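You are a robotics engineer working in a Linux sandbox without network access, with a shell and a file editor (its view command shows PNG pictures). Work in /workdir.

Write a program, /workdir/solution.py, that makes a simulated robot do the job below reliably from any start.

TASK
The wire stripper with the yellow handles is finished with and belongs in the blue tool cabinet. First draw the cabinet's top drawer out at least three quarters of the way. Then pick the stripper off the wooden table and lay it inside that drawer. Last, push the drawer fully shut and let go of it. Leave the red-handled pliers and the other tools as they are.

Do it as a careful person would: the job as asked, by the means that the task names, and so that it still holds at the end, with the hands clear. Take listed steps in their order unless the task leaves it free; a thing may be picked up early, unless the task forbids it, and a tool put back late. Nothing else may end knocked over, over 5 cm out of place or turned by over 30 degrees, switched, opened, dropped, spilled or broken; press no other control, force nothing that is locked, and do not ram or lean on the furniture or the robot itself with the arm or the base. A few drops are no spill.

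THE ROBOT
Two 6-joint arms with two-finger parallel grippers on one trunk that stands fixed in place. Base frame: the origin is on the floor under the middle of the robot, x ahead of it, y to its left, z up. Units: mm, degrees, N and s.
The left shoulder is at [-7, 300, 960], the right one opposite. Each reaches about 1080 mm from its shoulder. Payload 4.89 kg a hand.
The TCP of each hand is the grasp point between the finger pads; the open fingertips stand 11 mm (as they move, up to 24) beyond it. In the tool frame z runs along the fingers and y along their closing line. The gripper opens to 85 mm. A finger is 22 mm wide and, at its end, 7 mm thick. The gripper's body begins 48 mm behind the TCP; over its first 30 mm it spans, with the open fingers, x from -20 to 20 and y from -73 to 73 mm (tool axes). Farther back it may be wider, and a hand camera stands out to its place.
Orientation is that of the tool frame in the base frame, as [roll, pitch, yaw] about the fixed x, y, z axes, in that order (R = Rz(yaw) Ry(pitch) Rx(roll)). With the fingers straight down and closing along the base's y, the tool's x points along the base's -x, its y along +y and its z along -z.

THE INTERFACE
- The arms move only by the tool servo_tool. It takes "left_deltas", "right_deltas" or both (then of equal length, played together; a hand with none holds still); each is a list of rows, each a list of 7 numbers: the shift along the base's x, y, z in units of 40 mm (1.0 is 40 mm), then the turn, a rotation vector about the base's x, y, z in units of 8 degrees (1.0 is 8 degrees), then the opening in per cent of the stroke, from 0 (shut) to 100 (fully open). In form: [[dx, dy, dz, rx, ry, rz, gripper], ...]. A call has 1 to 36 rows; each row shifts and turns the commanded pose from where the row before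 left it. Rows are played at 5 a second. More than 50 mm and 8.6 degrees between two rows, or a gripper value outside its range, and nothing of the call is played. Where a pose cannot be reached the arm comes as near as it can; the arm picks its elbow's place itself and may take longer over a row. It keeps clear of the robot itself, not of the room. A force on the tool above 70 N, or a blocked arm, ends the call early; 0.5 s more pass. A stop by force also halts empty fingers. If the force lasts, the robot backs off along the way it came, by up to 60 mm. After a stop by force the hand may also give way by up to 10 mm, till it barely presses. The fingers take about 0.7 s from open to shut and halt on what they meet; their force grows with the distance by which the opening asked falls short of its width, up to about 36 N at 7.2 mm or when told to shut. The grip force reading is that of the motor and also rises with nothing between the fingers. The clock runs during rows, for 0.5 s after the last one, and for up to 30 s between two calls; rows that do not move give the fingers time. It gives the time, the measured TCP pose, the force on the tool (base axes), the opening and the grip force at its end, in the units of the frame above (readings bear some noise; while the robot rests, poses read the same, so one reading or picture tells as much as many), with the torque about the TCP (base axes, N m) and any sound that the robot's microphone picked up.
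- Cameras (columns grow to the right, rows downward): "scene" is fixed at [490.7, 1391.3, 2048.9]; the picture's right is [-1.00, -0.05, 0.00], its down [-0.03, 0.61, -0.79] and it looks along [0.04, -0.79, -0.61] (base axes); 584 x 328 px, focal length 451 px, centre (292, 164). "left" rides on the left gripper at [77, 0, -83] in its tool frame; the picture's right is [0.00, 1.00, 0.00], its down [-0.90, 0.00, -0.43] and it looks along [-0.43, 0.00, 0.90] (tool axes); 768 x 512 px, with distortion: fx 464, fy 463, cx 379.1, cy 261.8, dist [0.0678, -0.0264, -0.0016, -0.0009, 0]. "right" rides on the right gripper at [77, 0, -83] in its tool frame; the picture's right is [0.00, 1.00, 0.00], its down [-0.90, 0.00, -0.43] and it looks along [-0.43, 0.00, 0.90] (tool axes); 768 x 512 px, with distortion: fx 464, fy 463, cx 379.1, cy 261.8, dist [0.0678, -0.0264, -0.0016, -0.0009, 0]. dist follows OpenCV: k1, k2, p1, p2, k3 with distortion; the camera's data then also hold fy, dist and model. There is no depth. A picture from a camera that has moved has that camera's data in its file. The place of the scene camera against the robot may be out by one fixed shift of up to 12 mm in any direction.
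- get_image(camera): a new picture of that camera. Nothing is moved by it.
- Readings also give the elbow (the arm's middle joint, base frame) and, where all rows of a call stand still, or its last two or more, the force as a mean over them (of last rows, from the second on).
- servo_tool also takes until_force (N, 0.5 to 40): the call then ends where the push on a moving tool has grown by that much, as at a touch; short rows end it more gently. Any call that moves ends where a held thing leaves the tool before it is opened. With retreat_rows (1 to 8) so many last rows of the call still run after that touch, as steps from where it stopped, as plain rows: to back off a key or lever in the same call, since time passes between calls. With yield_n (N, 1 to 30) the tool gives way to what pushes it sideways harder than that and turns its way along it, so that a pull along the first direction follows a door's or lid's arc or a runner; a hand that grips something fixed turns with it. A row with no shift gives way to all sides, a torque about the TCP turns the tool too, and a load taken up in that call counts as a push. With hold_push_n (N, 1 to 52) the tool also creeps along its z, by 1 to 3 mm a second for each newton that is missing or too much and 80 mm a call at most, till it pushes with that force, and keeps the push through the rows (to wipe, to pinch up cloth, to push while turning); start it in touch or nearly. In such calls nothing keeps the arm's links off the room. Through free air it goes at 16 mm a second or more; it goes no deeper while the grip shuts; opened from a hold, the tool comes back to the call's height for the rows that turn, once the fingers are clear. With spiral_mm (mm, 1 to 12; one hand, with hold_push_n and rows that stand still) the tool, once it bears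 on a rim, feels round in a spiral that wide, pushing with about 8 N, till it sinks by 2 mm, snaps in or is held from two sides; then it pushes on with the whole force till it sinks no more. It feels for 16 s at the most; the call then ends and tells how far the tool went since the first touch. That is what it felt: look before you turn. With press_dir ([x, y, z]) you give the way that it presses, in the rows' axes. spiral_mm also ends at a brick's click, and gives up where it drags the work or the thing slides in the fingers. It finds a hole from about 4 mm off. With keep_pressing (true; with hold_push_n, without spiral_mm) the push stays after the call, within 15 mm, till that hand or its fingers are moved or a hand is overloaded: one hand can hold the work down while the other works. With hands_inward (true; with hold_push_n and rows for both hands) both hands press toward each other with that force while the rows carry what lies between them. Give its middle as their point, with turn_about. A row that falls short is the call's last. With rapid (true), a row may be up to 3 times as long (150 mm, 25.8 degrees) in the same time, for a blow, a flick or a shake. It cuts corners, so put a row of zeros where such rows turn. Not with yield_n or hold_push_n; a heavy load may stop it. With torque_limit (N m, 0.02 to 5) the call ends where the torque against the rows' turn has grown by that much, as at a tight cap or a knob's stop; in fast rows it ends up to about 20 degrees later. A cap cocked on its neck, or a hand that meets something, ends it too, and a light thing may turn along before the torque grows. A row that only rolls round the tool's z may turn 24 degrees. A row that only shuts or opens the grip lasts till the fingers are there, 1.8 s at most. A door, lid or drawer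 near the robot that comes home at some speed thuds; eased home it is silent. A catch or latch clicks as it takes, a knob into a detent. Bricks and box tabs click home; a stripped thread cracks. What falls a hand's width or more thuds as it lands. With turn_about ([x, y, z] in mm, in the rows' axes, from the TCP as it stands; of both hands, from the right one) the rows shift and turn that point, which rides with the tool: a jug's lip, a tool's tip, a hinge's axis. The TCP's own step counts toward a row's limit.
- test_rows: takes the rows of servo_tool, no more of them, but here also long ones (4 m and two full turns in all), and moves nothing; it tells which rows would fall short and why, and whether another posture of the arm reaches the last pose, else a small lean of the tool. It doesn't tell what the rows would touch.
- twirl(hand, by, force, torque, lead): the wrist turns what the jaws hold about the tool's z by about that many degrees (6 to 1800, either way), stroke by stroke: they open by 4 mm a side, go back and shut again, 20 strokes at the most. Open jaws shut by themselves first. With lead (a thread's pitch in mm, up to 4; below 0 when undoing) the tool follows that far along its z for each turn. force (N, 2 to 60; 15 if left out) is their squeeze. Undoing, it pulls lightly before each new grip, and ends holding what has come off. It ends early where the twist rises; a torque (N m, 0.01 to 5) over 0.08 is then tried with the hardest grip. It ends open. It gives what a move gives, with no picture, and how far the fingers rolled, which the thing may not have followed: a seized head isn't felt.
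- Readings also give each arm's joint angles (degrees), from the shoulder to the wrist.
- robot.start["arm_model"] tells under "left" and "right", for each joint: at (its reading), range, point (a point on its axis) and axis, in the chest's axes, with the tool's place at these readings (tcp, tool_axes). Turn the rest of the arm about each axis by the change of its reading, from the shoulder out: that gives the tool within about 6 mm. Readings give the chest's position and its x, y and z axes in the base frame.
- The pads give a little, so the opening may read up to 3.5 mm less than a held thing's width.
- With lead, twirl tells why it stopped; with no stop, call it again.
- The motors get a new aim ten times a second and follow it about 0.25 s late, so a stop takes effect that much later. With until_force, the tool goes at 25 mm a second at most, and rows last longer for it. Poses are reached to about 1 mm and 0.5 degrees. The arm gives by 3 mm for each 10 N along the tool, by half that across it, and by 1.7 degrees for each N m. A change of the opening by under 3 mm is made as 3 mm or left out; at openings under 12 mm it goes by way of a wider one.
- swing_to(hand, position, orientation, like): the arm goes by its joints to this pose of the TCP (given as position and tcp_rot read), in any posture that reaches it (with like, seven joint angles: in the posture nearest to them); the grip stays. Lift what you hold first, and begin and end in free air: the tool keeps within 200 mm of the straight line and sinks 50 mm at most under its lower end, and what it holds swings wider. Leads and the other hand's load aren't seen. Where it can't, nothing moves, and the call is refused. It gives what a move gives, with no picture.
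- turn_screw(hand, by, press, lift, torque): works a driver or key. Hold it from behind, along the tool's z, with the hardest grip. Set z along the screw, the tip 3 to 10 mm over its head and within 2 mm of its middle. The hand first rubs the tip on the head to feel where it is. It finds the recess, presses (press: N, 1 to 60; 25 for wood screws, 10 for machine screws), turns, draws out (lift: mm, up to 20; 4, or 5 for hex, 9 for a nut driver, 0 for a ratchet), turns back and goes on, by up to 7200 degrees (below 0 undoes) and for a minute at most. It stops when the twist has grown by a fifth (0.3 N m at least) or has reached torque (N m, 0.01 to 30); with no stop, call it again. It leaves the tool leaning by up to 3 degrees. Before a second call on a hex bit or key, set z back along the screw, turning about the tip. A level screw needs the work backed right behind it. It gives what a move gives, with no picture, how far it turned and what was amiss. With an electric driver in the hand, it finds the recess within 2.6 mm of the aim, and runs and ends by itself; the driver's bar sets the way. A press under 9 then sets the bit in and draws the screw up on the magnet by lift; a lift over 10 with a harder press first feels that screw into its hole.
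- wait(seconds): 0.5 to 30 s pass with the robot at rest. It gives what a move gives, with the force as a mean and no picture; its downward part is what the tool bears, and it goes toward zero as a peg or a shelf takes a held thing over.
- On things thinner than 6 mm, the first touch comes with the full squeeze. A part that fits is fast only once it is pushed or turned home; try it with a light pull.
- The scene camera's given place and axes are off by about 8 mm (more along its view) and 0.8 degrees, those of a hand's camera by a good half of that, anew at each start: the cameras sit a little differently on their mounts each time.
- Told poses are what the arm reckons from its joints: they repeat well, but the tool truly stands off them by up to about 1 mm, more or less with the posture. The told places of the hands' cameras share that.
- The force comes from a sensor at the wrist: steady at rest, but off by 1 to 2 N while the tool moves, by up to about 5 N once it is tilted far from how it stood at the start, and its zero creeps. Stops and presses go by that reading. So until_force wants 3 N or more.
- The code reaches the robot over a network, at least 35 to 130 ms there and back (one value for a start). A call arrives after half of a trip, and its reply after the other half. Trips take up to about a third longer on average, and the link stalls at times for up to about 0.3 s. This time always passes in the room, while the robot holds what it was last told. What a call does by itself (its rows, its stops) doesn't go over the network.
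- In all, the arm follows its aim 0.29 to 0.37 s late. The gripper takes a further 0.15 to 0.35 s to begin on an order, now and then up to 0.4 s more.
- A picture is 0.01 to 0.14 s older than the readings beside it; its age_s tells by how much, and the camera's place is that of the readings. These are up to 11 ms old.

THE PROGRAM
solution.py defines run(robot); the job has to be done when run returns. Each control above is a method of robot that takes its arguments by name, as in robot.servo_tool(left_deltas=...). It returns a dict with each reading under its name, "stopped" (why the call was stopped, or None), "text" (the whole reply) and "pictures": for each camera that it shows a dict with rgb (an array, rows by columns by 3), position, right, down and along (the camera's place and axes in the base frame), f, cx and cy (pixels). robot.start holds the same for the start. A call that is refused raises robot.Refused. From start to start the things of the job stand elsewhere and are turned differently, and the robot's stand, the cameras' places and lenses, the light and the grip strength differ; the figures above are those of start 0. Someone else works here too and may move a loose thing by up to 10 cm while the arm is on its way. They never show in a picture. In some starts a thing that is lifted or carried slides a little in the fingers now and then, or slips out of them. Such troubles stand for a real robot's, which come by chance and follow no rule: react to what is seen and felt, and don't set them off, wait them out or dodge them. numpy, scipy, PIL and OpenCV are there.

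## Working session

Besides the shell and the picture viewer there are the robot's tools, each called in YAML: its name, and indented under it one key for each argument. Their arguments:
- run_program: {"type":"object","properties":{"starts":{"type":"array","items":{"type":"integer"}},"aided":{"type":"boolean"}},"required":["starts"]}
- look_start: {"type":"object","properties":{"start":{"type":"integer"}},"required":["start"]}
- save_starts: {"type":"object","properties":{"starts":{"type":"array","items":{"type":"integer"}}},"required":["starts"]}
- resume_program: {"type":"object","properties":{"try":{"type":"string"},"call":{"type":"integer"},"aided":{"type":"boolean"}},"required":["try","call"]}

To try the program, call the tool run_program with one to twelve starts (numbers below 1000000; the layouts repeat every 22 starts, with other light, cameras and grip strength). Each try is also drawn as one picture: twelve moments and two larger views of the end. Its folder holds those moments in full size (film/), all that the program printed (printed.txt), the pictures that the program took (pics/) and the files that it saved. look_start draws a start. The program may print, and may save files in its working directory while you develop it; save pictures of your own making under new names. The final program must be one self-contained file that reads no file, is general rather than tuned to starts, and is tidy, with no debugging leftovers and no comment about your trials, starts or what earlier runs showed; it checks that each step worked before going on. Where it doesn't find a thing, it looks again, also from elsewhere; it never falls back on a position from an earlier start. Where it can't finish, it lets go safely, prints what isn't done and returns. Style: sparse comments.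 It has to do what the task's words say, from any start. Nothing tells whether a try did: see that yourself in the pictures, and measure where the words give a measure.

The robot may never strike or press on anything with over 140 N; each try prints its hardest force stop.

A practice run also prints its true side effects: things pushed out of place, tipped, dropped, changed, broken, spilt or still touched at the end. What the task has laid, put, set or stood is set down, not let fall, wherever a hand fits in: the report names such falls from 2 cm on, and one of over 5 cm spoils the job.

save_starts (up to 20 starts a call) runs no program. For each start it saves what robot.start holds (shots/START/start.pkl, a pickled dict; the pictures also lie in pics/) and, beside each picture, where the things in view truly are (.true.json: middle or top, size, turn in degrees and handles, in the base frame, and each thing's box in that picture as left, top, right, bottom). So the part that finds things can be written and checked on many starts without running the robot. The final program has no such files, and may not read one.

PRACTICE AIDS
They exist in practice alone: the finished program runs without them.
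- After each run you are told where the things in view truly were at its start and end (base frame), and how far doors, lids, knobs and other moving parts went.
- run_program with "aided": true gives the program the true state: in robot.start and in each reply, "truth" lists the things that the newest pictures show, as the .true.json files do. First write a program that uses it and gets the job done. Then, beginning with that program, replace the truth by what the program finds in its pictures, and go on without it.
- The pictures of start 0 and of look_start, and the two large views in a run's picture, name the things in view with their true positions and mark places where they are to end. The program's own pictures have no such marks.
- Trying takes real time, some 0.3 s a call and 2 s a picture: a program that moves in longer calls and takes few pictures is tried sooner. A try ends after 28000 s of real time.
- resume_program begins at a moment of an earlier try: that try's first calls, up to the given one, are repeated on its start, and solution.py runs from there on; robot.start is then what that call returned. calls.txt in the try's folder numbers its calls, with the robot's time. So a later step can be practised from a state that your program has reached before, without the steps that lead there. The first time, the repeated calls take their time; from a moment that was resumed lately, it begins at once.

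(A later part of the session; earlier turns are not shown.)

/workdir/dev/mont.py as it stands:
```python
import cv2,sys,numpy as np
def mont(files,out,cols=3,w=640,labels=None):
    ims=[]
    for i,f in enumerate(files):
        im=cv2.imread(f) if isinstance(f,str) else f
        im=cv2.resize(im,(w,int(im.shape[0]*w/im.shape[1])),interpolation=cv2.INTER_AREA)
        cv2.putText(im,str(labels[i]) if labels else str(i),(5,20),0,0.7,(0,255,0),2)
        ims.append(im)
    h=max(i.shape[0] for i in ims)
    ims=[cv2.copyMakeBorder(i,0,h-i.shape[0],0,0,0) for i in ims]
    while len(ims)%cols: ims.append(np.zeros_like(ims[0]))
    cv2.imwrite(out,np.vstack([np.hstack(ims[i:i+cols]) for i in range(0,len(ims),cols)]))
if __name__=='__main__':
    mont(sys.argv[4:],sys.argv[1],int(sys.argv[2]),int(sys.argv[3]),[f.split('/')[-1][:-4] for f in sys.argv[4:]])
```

View /workdir/dev/m_scene.png

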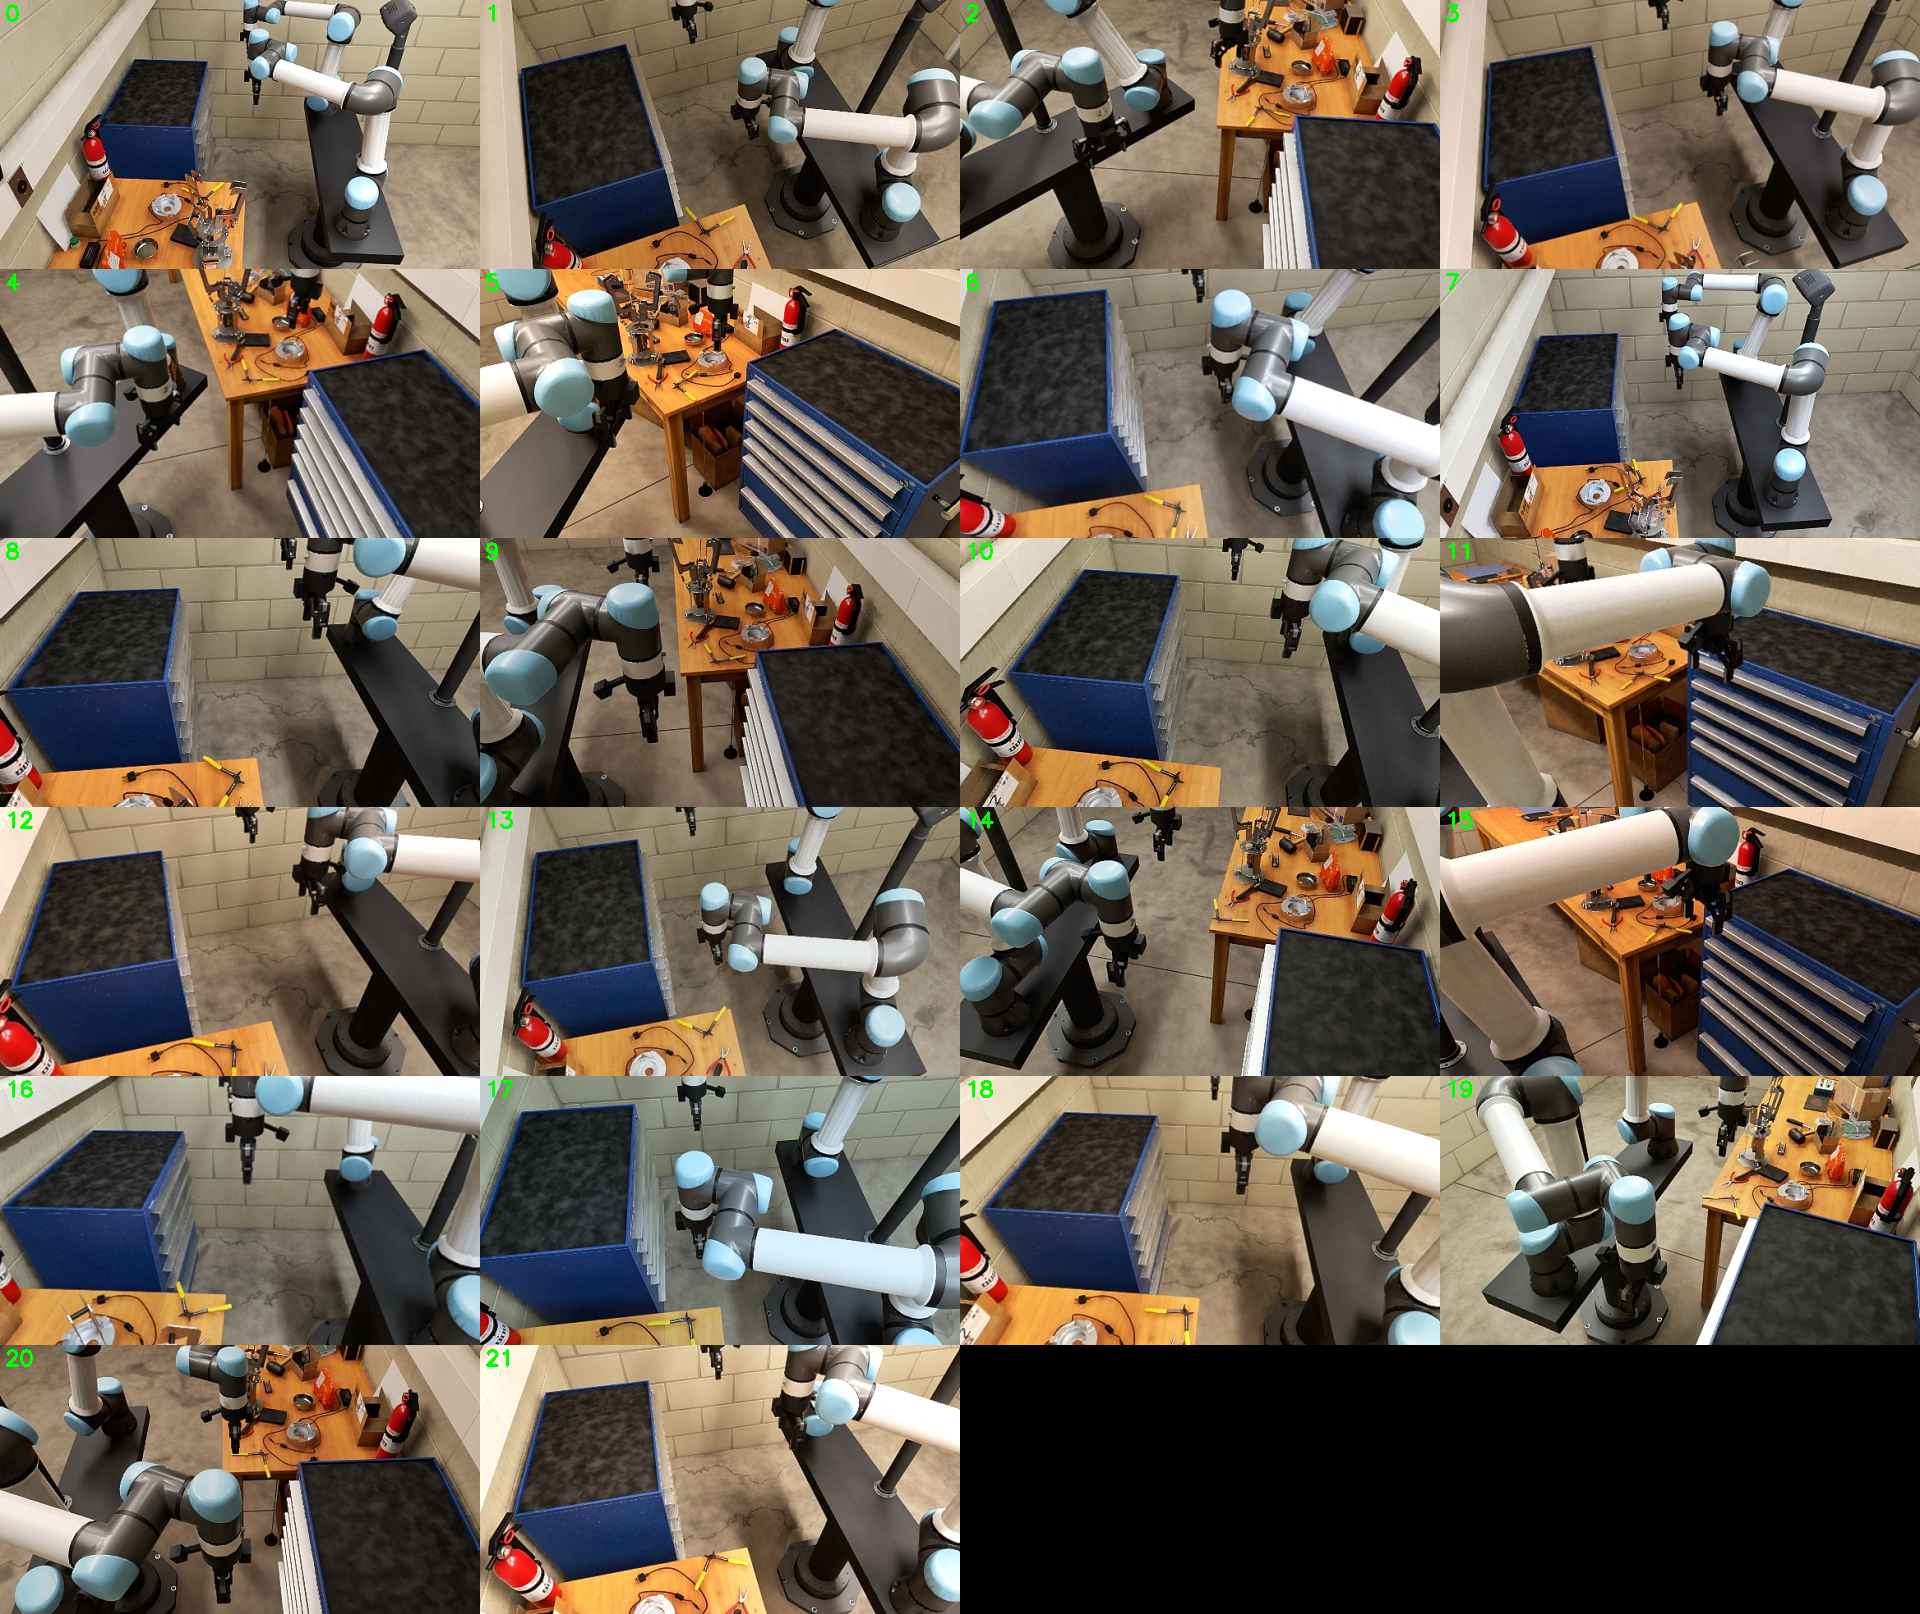

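View /workdir/dev/m_left.png

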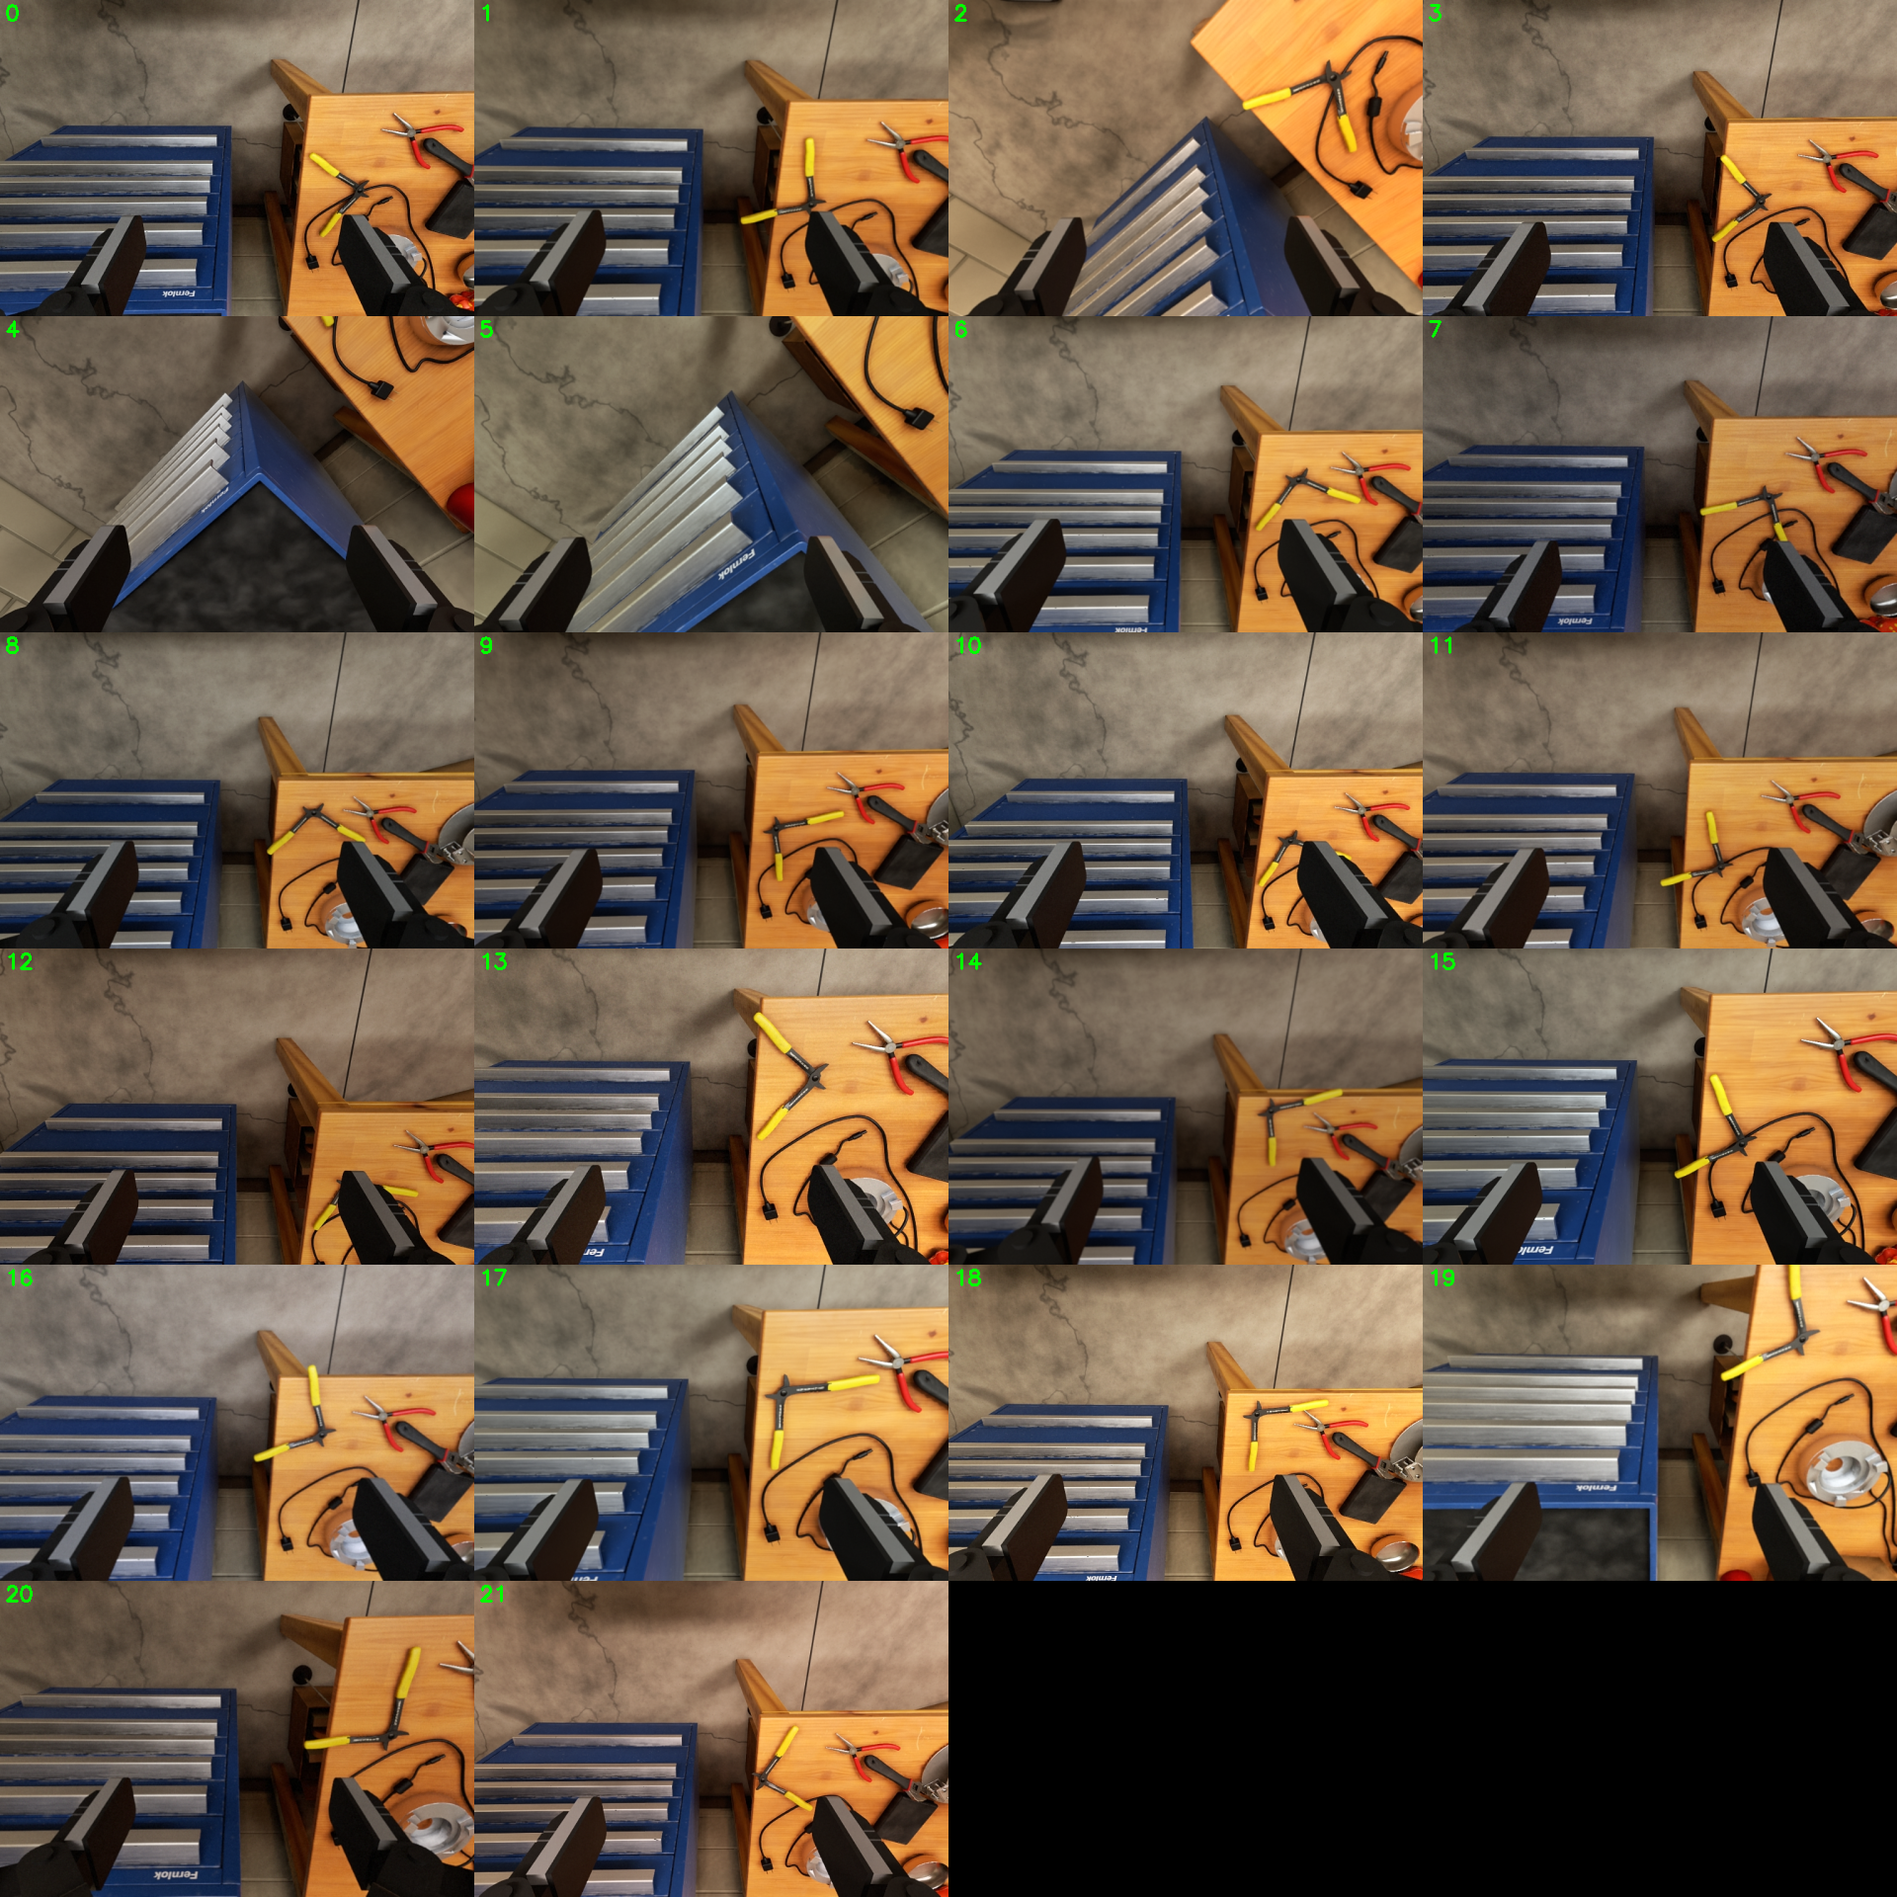

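View /workdir/dev/m_right.png

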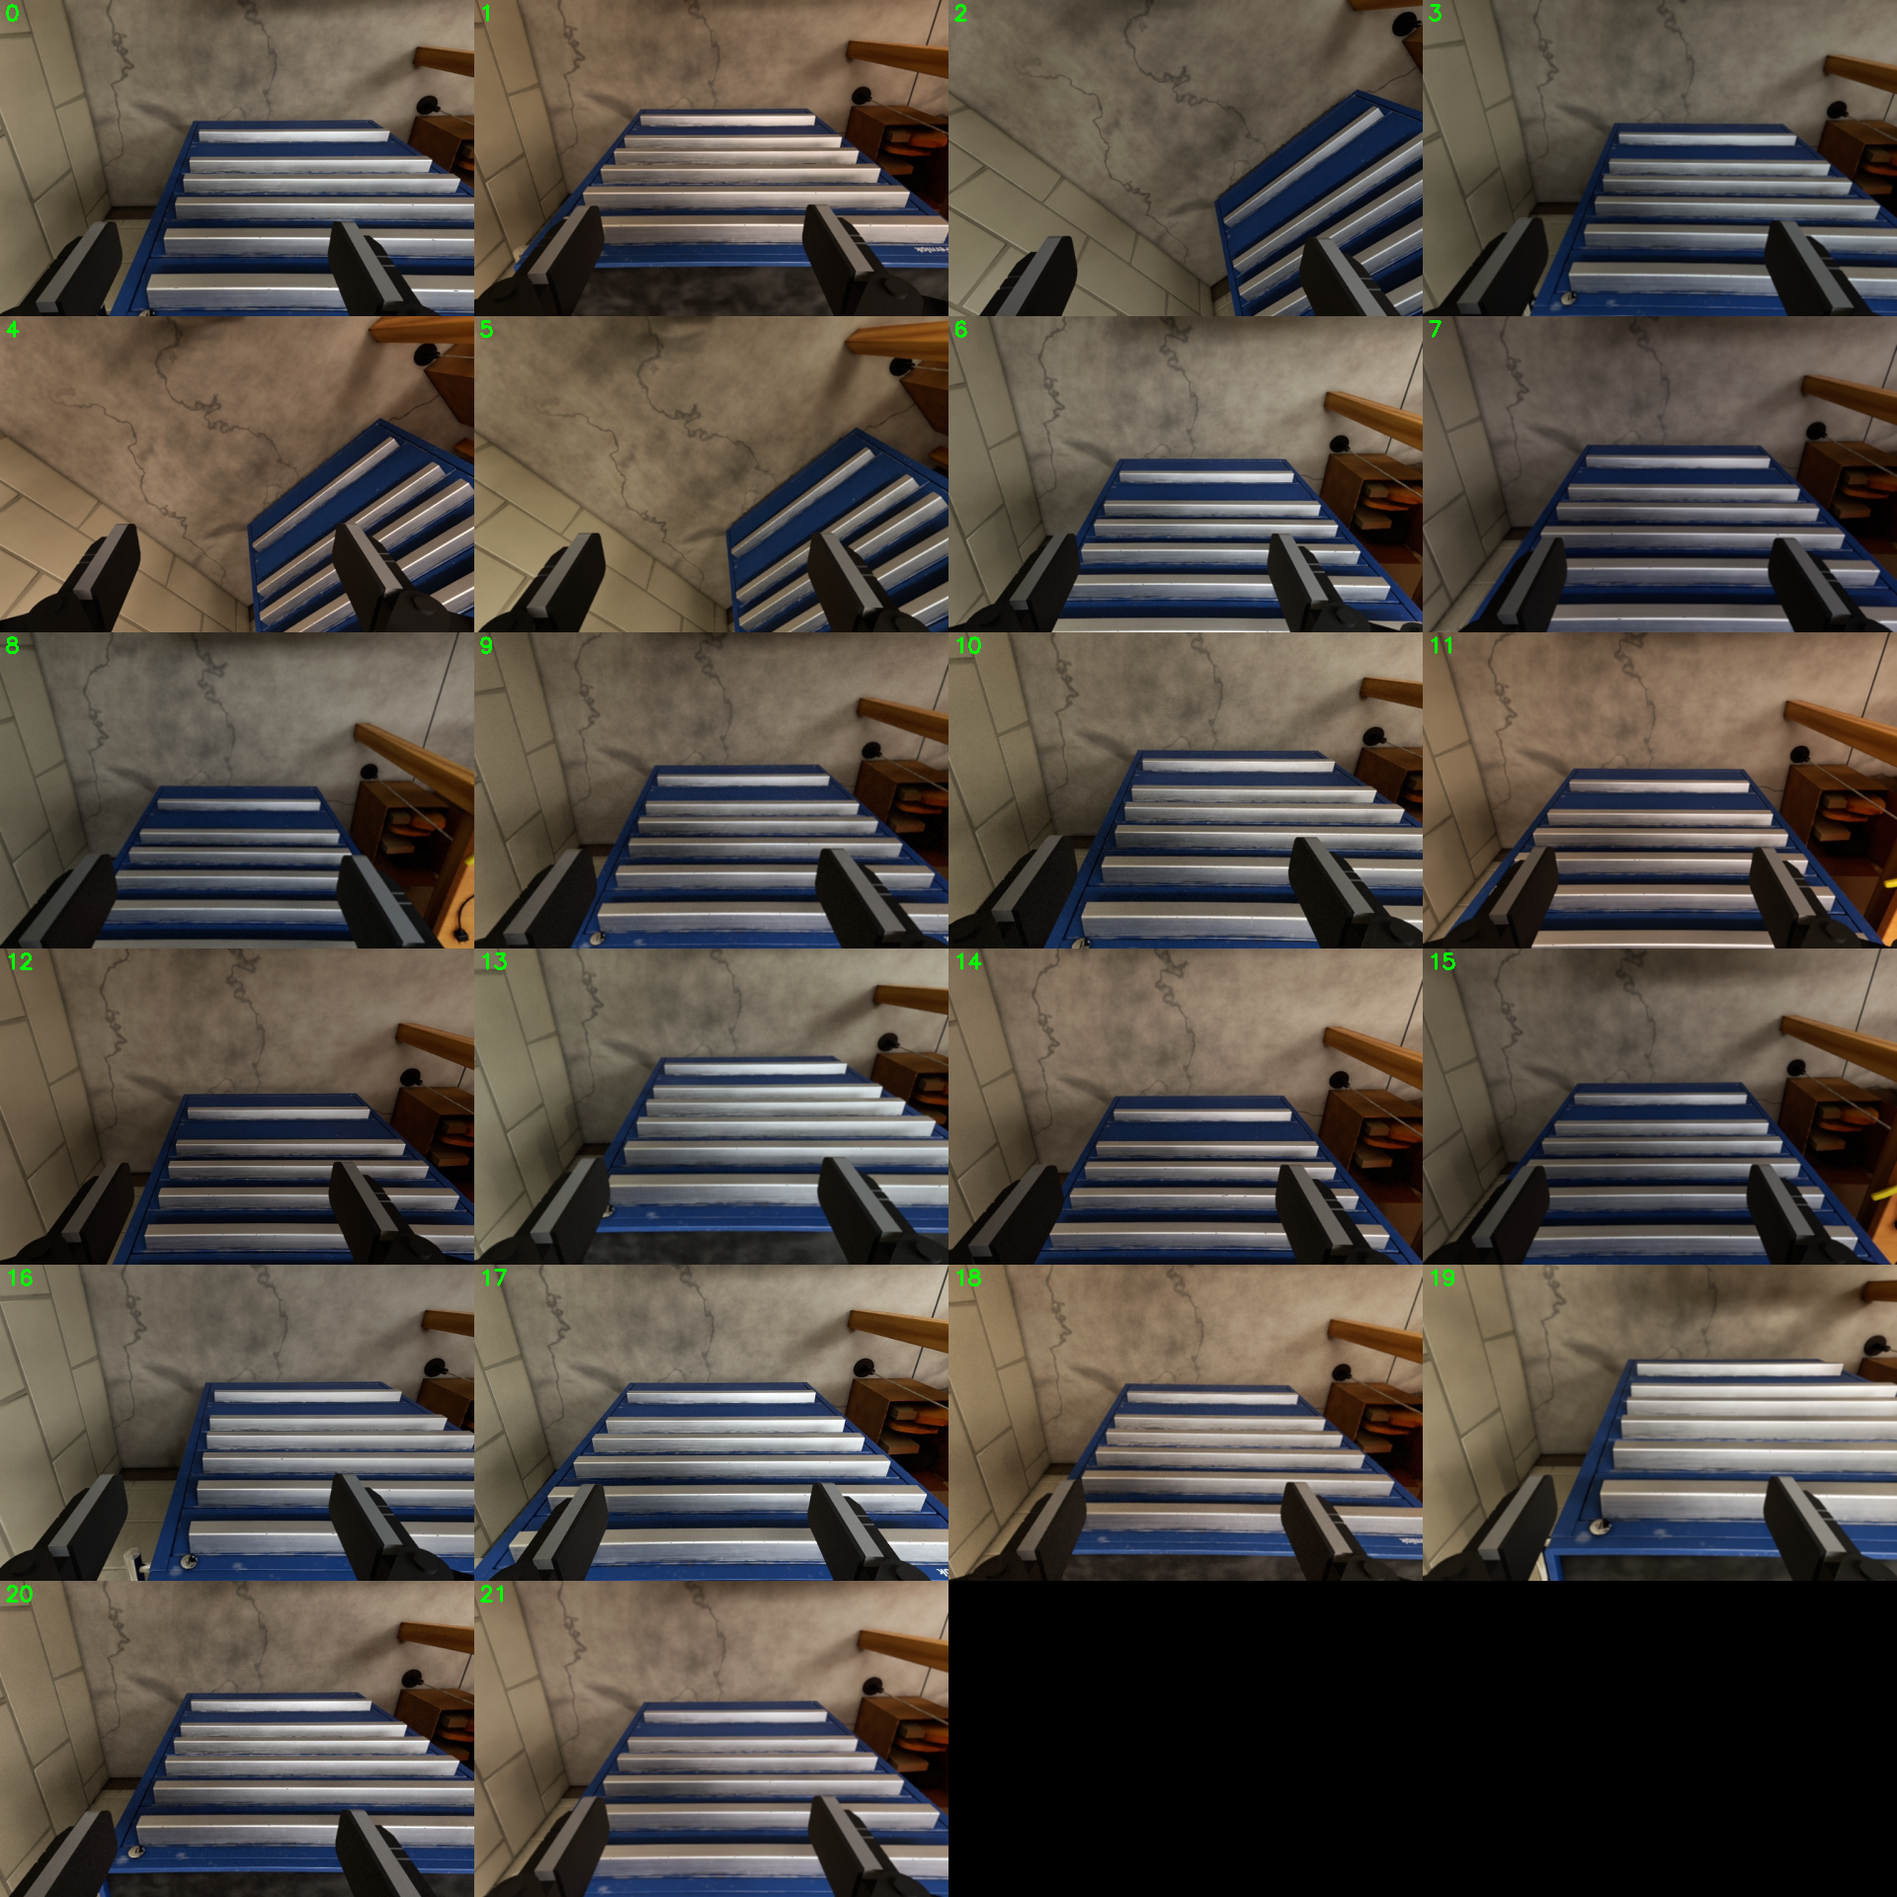

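```bash
cd /workdir; python3 -c "
import pickle,json
for s in range(20,40):
    d=pickle.load(open(f'shots/{s}/start.pkl','rb'))
    seen={}
    for c in ['scene','left','right']:
        t=json.load(open(f'shots/{s}/pics/000_{c}.true.json'))['things']
        for o in t: seen[o['name']]=o
    a=seen['top tool cabinet drawer'];b=seen['wire stripper']
    print(s,d['left_position'],d['right_position'],d['pictures']['scene']['position'],a['handles'],a['axis'],b['centre'],b['yaw'],b['tilt'])
"
```

```text
20 [560.6, 11.9, 1086.0] [529.1, -474.7, 1170.6] [ 568.  -827.6 1894.2] [[738.0, -320.0, 912.0]] [-1.0, 0.0, 0.0] [621.0, 254.0, 766.0] -177.0 1
21 [387.9, 16.3, 1186.3] [501.3, -453.9, 1131.3] [ 694.1  618.8 1773.3] [[738.0, -370.0, 912.0]] [-1.0, 0.0, 0.0] [668.0, 171.0, 768.0] 61.0 2
22 [467.1, 81.3, 1172.5] [458.6, -434.0, 1182.4] [ 750.8 -911.4 1829.4] [[738.0, -320.0, 912.0]] [-1.0, 0.0, 0.0] [661.0, 237.0, 766.0] -123.0 0
23 [472.3, 39.6, 1171.5] [547.5, -514.1, 1169.2] [ 571.2  986.9 1882.6] [[738.0, -320.0, 912.0]] [-1.0, 0.0, 0.0] [640.0, 215.0, 766.0] -165.0 2
24 [453.2, 529.6, 1191.4] [383.8, 60.7, 1129.6] [ 878.9 -352.  1771.7] [[819.0, 366.0, 912.0]] [-0.71, -0.71, 0.0] [376.0, 701.0, 766.0] -68.0 0
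25 [548.4, 116.5, 1101.7] [461.3, -319.2, 1172.2] [ 540.2 -938.7 1787.6] [[788.0, -320.0, 912.0]] [-1.0, 0.0, 0.0] [678.0, 209.0, 766.0] -135.0 0
26 [392.3, 547.0, 1126.6] [473.4, 33.2, 1135.4] [ 479.7 -567.4 1553.9] [[783.0, 331.0, 912.0]] [-0.71, -0.71, 0.0] [351.0, 669.0, 766.0] 35.0 0
27 [434.2, 466.2, 1146.1] [385.0, 51.8, 1093.2] [ 883.6 -185.2 1908.9] [[819.0, 366.0, 912.0]] [-0.71, -0.71, 0.0] [350.0, 689.0, 766.0] -36.0 3
28 [558.0, 49.8, 1093.6] [512.4, -427.3, 1141.3] [ 987.6 -949.3 1755.1] [[788.0, -320.0, 912.0]] [-1.0, 0.0, 0.0] [685.0, 216.0, 766.0] -25.0 0
29 [387.6, 30.1, 1184.3] [545.4, -518.5, 1126.0] [ 776.8  606.4 1819.7] [[738.0, -320.0, 912.0]] [-1.0, 0.0, 0.0] [668.0, 230.0, 766.0] -70.0 2
30 [550.9, 104.0, 1093.0] [568.7, -375.7, 1137.8] [ 506.1  749.  1550.3] [[838.0, -320.0, 912.0]] [-1.0, 0.0, 0.0] [711.0, 204.0, 766.0] -36.0 0
31 [468.2, 73.0, 1134.6] [578.5, -492.0, 1182.0] [ 830.1  736.  1633.4] [[788.0, -320.0, 912.0]] [-1.0, 0.0, 0.0] [756.0, 217.0, 768.0] 13.0 2
32 [550.5, 106.2, 1135.7] [509.1, -376.2, 1145.6] [ 564.   777.8 1581.2] [[838.0, -270.0, 912.0]] [-1.0, 0.0, 0.0] [792.0, 253.0, 766.0] -17.0 5
33 [555.4, 75.1, 1102.1] [445.4, -406.1, 1169.2] [ 719.9 -936.2 1812.8] [[788.0, -320.0, 912.0]] [-1.0, 0.0, 0.0] [725.0, 222.0, 768.0] -161.0 5
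34 [546.9, 122.5, 1104.7] [569.7, -366.5, 1106.6] [ 837.5  617.6 1761.2] [[838.0, -320.0, 912.0]] [-1.0, 0.0, 0.0] [794.0, 213.0, 766.0] -19.0 0
35 [474.3, -5.7, 1164.3] [496.6, -499.9, 1168.0] [ 557.4  985.  1897.3] [[738.0, -320.0, 912.0]] [-1.0, 0.0, 0.0] [581.0, 212.0, 766.0] -129.0 0
36 [465.4, 91.2, 1193.0] [609.7, -381.6, 1172.4] [ 502.4  756.6 1575.6] [[838.0, -320.0, 912.0]] [-1.0, 0.0, 0.0] [682.0, 234.0, 766.0] 13.0 1
37 [554.3, 79.5, 1092.1] [622.9, -430.3, 1147.1] [ 988.4  659.  1657.7] [[738.0, -320.0, 912.0]] [-1.0, 0.0, 0.0] [688.0, 209.0, 768.0] -150.0 5
38 [546.1, 126.4, 1158.0] [632.2, -385.4, 1135.5] [ 476.   789.  1570.5] [[838.0, -270.0, 912.0]] [-1.0, 0.0, 0.0] [660.0, 283.0, 766.0] -160.0 1
39 [558.9, 39.5, 1096.0] [586.1, -400.6, 1152.7] [1023.   587.6 1718.7] [[738.0, -320.0, 912.0]] [-1.0, 0.0, 0.0] [665.0, 199.0, 766.0] 4.0 0
```

```bash
cd /workdir; cat > dev/base.py <<'E'
import numpy as np, cv2, pickle
from scipy.spatial.transform import Rotation as Rot

def rot_of(rpy): return Rot.from_euler('xyz', rpy, degrees=True).as_matrix()
def frame(z, x):
    z=np.array(z,float); z/=np.linalg.norm(z)
    x=np.array(x,float); x-=z*(x@z); x/=np.linalg.norm(x)
    return np.column_stack([x,np.cross(z,x),z])
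class B:
    def __init__(s,robot):
        s.r=robot; s.last=robot.start; s.grip={'left':100,'right':100}; s.n=0
    def pose(s,h): return np.array(s.last[h+'_position']), rot_of(s.last[h+'_tcp_rot'])
    def rows(s,h,p,R,step=40,ang=8,grip=None):
        p0,R0=s.pose(h)
        if R is None: R=R0
        d=np.array(p,float)-p0; w=Rot.from_matrix(R@R0.T).as_rotvec(degrees=True)
        n=int(max(1,np.ceil(np.linalg.norm(d)/step),np.ceil(np.linalg.norm(w)/ang)))
        if grip is not None: s.grip[h]=grip
        return [[*(d/n/40),*(w/n/8),s.grip[h]]]*n
    def move(s,h,p,R=None,step=40,ang=8,grip=None,hold=0,**k):
        rows=s.rows(h,p,R,step,ang,grip)+[[0]*6+[s.grip[h]]]*hold
        rows=[[float(x) for x in r] for r in rows]
        for i in range(0,len(rows),36):
            s.last=s.r.servo_tool(**{h+'_deltas':rows[i:i+36]},**k)
            L=s.last
            print(h,'->',np.round(p,1),'at',L[h+'_position'],L[h+'_tcp_rot'],'F',L[h+'_contact_force'],'T',L[h+'_wrist_torque'],'gap',L[h+'_finger_gap'],L[h+'_finger_force'],'q',L[h+'_joint angles'],'t',L['time'],L['stopped'],list(L.get('pictures',{})))
            if L['stopped']: print(L['text']); break
        return s.last
    def pic(s,c):
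        r=s.r.get_image(camera=c)
        return r['pictures'][c]
E
cat dev/base.py > solution.py; cat >> solution.py <<'E'

def run(robot):
    b=B(robot)
    print([a for a in dir(robot) if not a.startswith('_')])
    r=robot.get_image(camera='right'); print(r.keys(), r['text'])
    b.move('right',[560,-400,1000],frame([1,0,-1],[-1,0,-1])); print(b.last['text']); b.pic('right')
    rows=b.rows('right',[620,-400,912],frame([1,0,0],[0,1,0]))
    t=robot.test_rows(right_deltas=[[float(x) for x in r] for r in rows]); print(t)
    b.move('right',[640,-400,960],frame([1,0,-.6],[-1,0,-1])); b.pic('right')
    b.move('right',[640,-400,912],frame([1,0,0],[0,0,-1])); b.pic('right')
    b.move('right',[690,-400,890],frame([1,0,0],[0,0,-1])); b.pic('right')
    b.move('left',[600,100,1050],frame([0,-1,-1],[-1,0,0])); b.pic('left')
    b.move('left',[670,60,920],frame([0,-1,-.5],[-1,0,0])); b.pic('left')
    b.move('left',[680,40,880],frame([0,-1,-.3],[-1,0,0])); b.pic('left')
    b.pic('scene')
E
```

```text
(no output)
```

run_program:
  starts: [0]

```text
start 0: the program ran to its end; ended at 11 s after 17 calls; force stops 0; side effects: none; picture: runs/003_start0/film.png
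truly, at the start (base frame, mm): top tool cabinet drawer middle [901.0, -320.0, 872.0], slid to 0.0 (shut 0.0, open 375.0); wire stripper middle [661.0, 237.0, 766.0], turned -123.0 degrees
truly, at the end (base frame, mm): top tool cabinet drawer middle [901.0, -320.0, 872.0], slid to 0.0 (shut 0.0, open 375.0); wire stripper middle [661.0, 237.0, 766.0], turned -123.0 degrees; stripper handle middle [761.0, 242.0, 766.0], turned to 90.0 degrees (shut 7.0, open 105.0); second tool cabinet drawer middle [901.0, -320.0, 779.0], slid to 0.0 (shut 0.0, open 375.0); adapter plug middle [873.0, 204.0, 769.0], turned -70.0 degrees; ferrite bead middle [765.0, 295.0, 768.0], turned -38.0 degrees; third tool cabinet drawer middle [901.0, -320.0, 685.0], slid to 0.0 (shut 0.0, open 375.0); machined hub middle [845.0, 350.0, 784.0], turned -74.0 degrees; long-nose pliers middle [567.0, 365.0, 765.0], turned 81.0 degrees; fourth tool cabinet drawer middle [901.0, -320.0, 592.0], slid to 0.0 (shut 0.0, open 375.0); adapter lead middle [920.0, 394.0, 772.0]; adapter cord middle [876.0, 425.0, 764.0]
truly, parts that move: top tool cabinet drawer slides from 0 (shut) to 375 (open) mm: 0 at the start, 0 to 0 on the way, 0 at the end; second tool cabinet drawer slides from 0 (shut) to 375 (open) mm: 0 at the start, 0 to 0 on the way, 0 at the end; third tool cabinet drawer slides from 0 (shut) to 375 (open) mm: 0 at the start, 0 to 0 on the way, 0 at the end; fourth tool cabinet drawer slides from 0 (shut) to 375 (open) mm: 0 at the start, 0 to 0 on the way, 0 at the end; stripper handle turns from 7 (shut) to 105 (open) degrees: 90 at the start, 90 to 90 on the way, 90 at the end; pliers handle turns from 0 (shut) to 48 (open) degrees: 34 at the start, 34 to 34 on the way, 34 at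 the end; short claw finger turns from 26 (shut) to -9 (open) degrees: 0 at the start, 0 to 0 on the way, 0 at the end
n', 'pictures']) taken
right -> [ 560 -400 1000] at [560.5, -399.9, 999.7] [179.9, 44.9, 179.8] F [0.1, 0.6, 1.2] T [-0.03, 0.12, -0.04] gap 85.1 0.1 q [-20.5, -6.2, 0.0, 141.7, 178.5, 75.7, -14.7] t 2.0 None []
time: 2.0
left_position: [472.8, 35.4, 1168.8]
left_tcp_rot: [-179.9, 0.0, -180.0]
left_contact_force: [-0.1, 0.1, -0.1]
left_wrist_torque: [-0.02, -0.02, 0.01]
left_finger_gap: 85.1
left_finger_force: 0.1
left_joint angles: [29.2, 7.7, 0.0, 78.0, 85.7, 89.9, 29.2]
left_elbow: [106.0, 386.2, 1381.0]
right_position: [560.5, -399.9, 999.7]
right_tcp_rot: [179.9, 44.9, 179.8]
right_contact_force: [0.1, 0.6, 1.2]
right_wrist_torque: [-0.03, 0.12, -0.04]
right_finger_gap: 85.1
right_finger_force: 0.1
right_joint angles: [-20.5, -6.2, 0.0, 141.7, 178.5, 75.7, -14.7]
right_elbow: [19.0, -397.0, 1382.2]
right joints allow a turn about the tool's z of: [190.0, -160.0]
chest position: [0.0, -0.1, 960.1]
chest axes: [[1.0, 0.0, -0.0001], [0.0, 1.0, 0.0], [0.0001, 0.0, 1.0]]
{'stopped': None, 'text': 'right hand would fall short: row 12, 13 (row 12: joint 4 at its end (1 is at the shoulder); short by 4.0 mm and 3.0 degrees; another posture of the arm reaches the last pose)', 'right hand would fall short': 'row 12, 13 (row 12: joint 4 at its end (1 is at the shoulder); short by 4.0 mm and 3.0 degrees; another posture of the arm reaches the last pose)', 'pictures': {}}
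right -> [ 640 -400  960] at [639.9, -399.8, 959.6] [-179.8, 59.1, -179.8] F [0.0, 0.6, 1.4] T [-0.03, 0.19, -0.08] gap 85.1 0.0 q [-18.0, 19.5, 0.0, 137.6, 214.9, 74.6, -9.6] t 3.6 None []
right -> [ 640 -400  912] at [640.4, -400.1, 916.1] [-178.3, 87.8, -178.1] F [0.7, 1.0, 1.1] T [0.04, 0.22, -0.11] gap 85.1 0.0 q [-20.0, 52.9, 0.0, 131.7, 272.3, 69.8, -0.9] t 5.2 None []
right -> [ 690 -400  890] at [689.5, -399.8, 889.0] [14.6, 89.8, 14.4] F [0.2, 1.0, 1.0] T [0.04, 0.2, -0.13] gap 85.1 0.1 q [-17.1, 58.8, 0.0, 121.1, 270.1, 73.1, 0.1] t 6.4 None []
left -> [ 600  100 1050] at [600.2, 100.4, 1050.7] [-135.2, -0.2, 179.8] F [-1.0, 0.5, -0.6] T [-0.13, -0.14, 0.18] gap 85.1 0.1 q [1.6, 11.6, 0.0, 101.9, 114.6, 45.2, 2.0] t 8.4 None []
left -> [670  60 920] at [669.4, 59.1, 919.2] [-116.5, -0.1, -179.6] F [-0.5, 0.6, -0.9] T [-0.2, -0.04, 0.15] gap 85.1 0.1 q [1.0, 34.8, 0.0, 102.1, 139.4, 26.5, 3.0] t 10.0 None []
left -> [680  40 880] at [680.2, 40.3, 880.2] [-106.7, 0.3, 179.9] F [0.2, -0.2, -1.2] T [-0.21, -0.01, 0.05] gap 85.1 0.1 q [1.3, 44.6, 0.0, 100.3, 149.2, 16.7, 4.2] t 11.2 None []
```

```bash
cd /workdir; ls -R runs | head -60; cat runs/003_start0/printed.txt | head -3 | cut -c1-600; cat runs/003_start0/calls.txt | cut -c1-150; python3 dev/mont.py dev/m.png 2 768 runs/003_start0/pics/0[0-9][1-9]_*.png runs/003_start0/pics/010*.png
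```

```text
runs:
003_start0

runs/003_start0:
calls.txt
film
film.png
pics
printed.txt
solution.py

runs/003_start0/film:
00_0s.png
01_0s.png
02_5s.png
03_5s.png
04_5s.png
05_11s.png
06_11s.png
07_11s.png
08_11s.png
09_11s.png
10_11s.png
11_11s.png

runs/003_start0/pics:
000_left.json
000_left.png
000_right.json
000_right.png
000_scene.json
000_scene.png
001_right.json
001_right.png
003_right.json
003_right.png
006_right.json
006_right.png
009_right.json
009_right.png
011_right.json
011_right.png
013_left.json
013_left.png
015_left.json
015_left.png
018_left.json
018_left.png
019_scene.json
019_scene.png
['Refused', 'start']
dict_keys(['stopped', 'text', 'taken', 'pictures']) taken
right -> [ 560 -400 1000] at [560.5, -399.9, 999.7] [179.9, 44.9, 179.8] F [0.1, 0.6, 1.2] T [-0.03, 0.12, -0.04] gap 85.1 0.1 q [-20.5, -6.2, 0.0, 141.7, 178.5, 75.7, -14.7] t 2.0 None []
1 0.1 s get_image
2 2.0 s servo_tool
3 2.1 s get_image
4 2.1 s test_rows
5 3.6 s servo_tool
6 3.6 s get_image
7 5.2 s servo_tool
8 5.2 s get_image
9 6.4 s servo_tool
10 6.5 s get_image
11 8.4 s servo_tool
12 8.5 s get_image
13 10.0 s servo_tool
14 10.1 s get_image
15 11.2 s servo_tool
16 11.3 s get_image
17 11.3 s get_image[ WARN:0@0.085] global loadsave.cpp:275 findDecoder imread_('runs/003_start0/pics/010*.png'): can't open/read file: check file path/integrity
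Traceback (most recent call last):
  File "/workdir/dev/mont.py", line 14, in <module>
    mont(sys.argv[4:],sys.argv[1],int(sys.argv[2]),int(sys.argv[3]),[f.split('/')[-1][:-4] for f in sys.argv[4:]])
    ~~~~^^^^^^^^^^^^^^^^^^^^^^^^^^^^^^^^^^^^^^^^^^^^^^^^^^^^^^^^^^^^^^^^^^^^^^^^^^^^^^^^^^^^^^^^^^^^^^^^^^^^^^^^^^
  File "/workdir/dev/mont.py", line 6, in mont
    im=cv2.resize(im,(w,int(im.shape[0]*w/im.shape[1])),interpolation=cv2.INTER_AREA)
                            ^^^^^^^^
AttributeError: 'NoneType' object has no attribute 'shape'
```

View /workdir/dev/m.png

```text
The path /workdir/dev/m.png does not exist. Please provide a valid path.
```

```bash
cd /workdir; P=runs/003_start0/pics; python3 dev/mont.py dev/m.png 2 768 $P/003_right.png $P/006_right.png $P/009_right.png $P/011_right.png $P/013_left.png $P/015_left.png $P/018_left.png $P/019_scene.png
```

```text
(no output)
```

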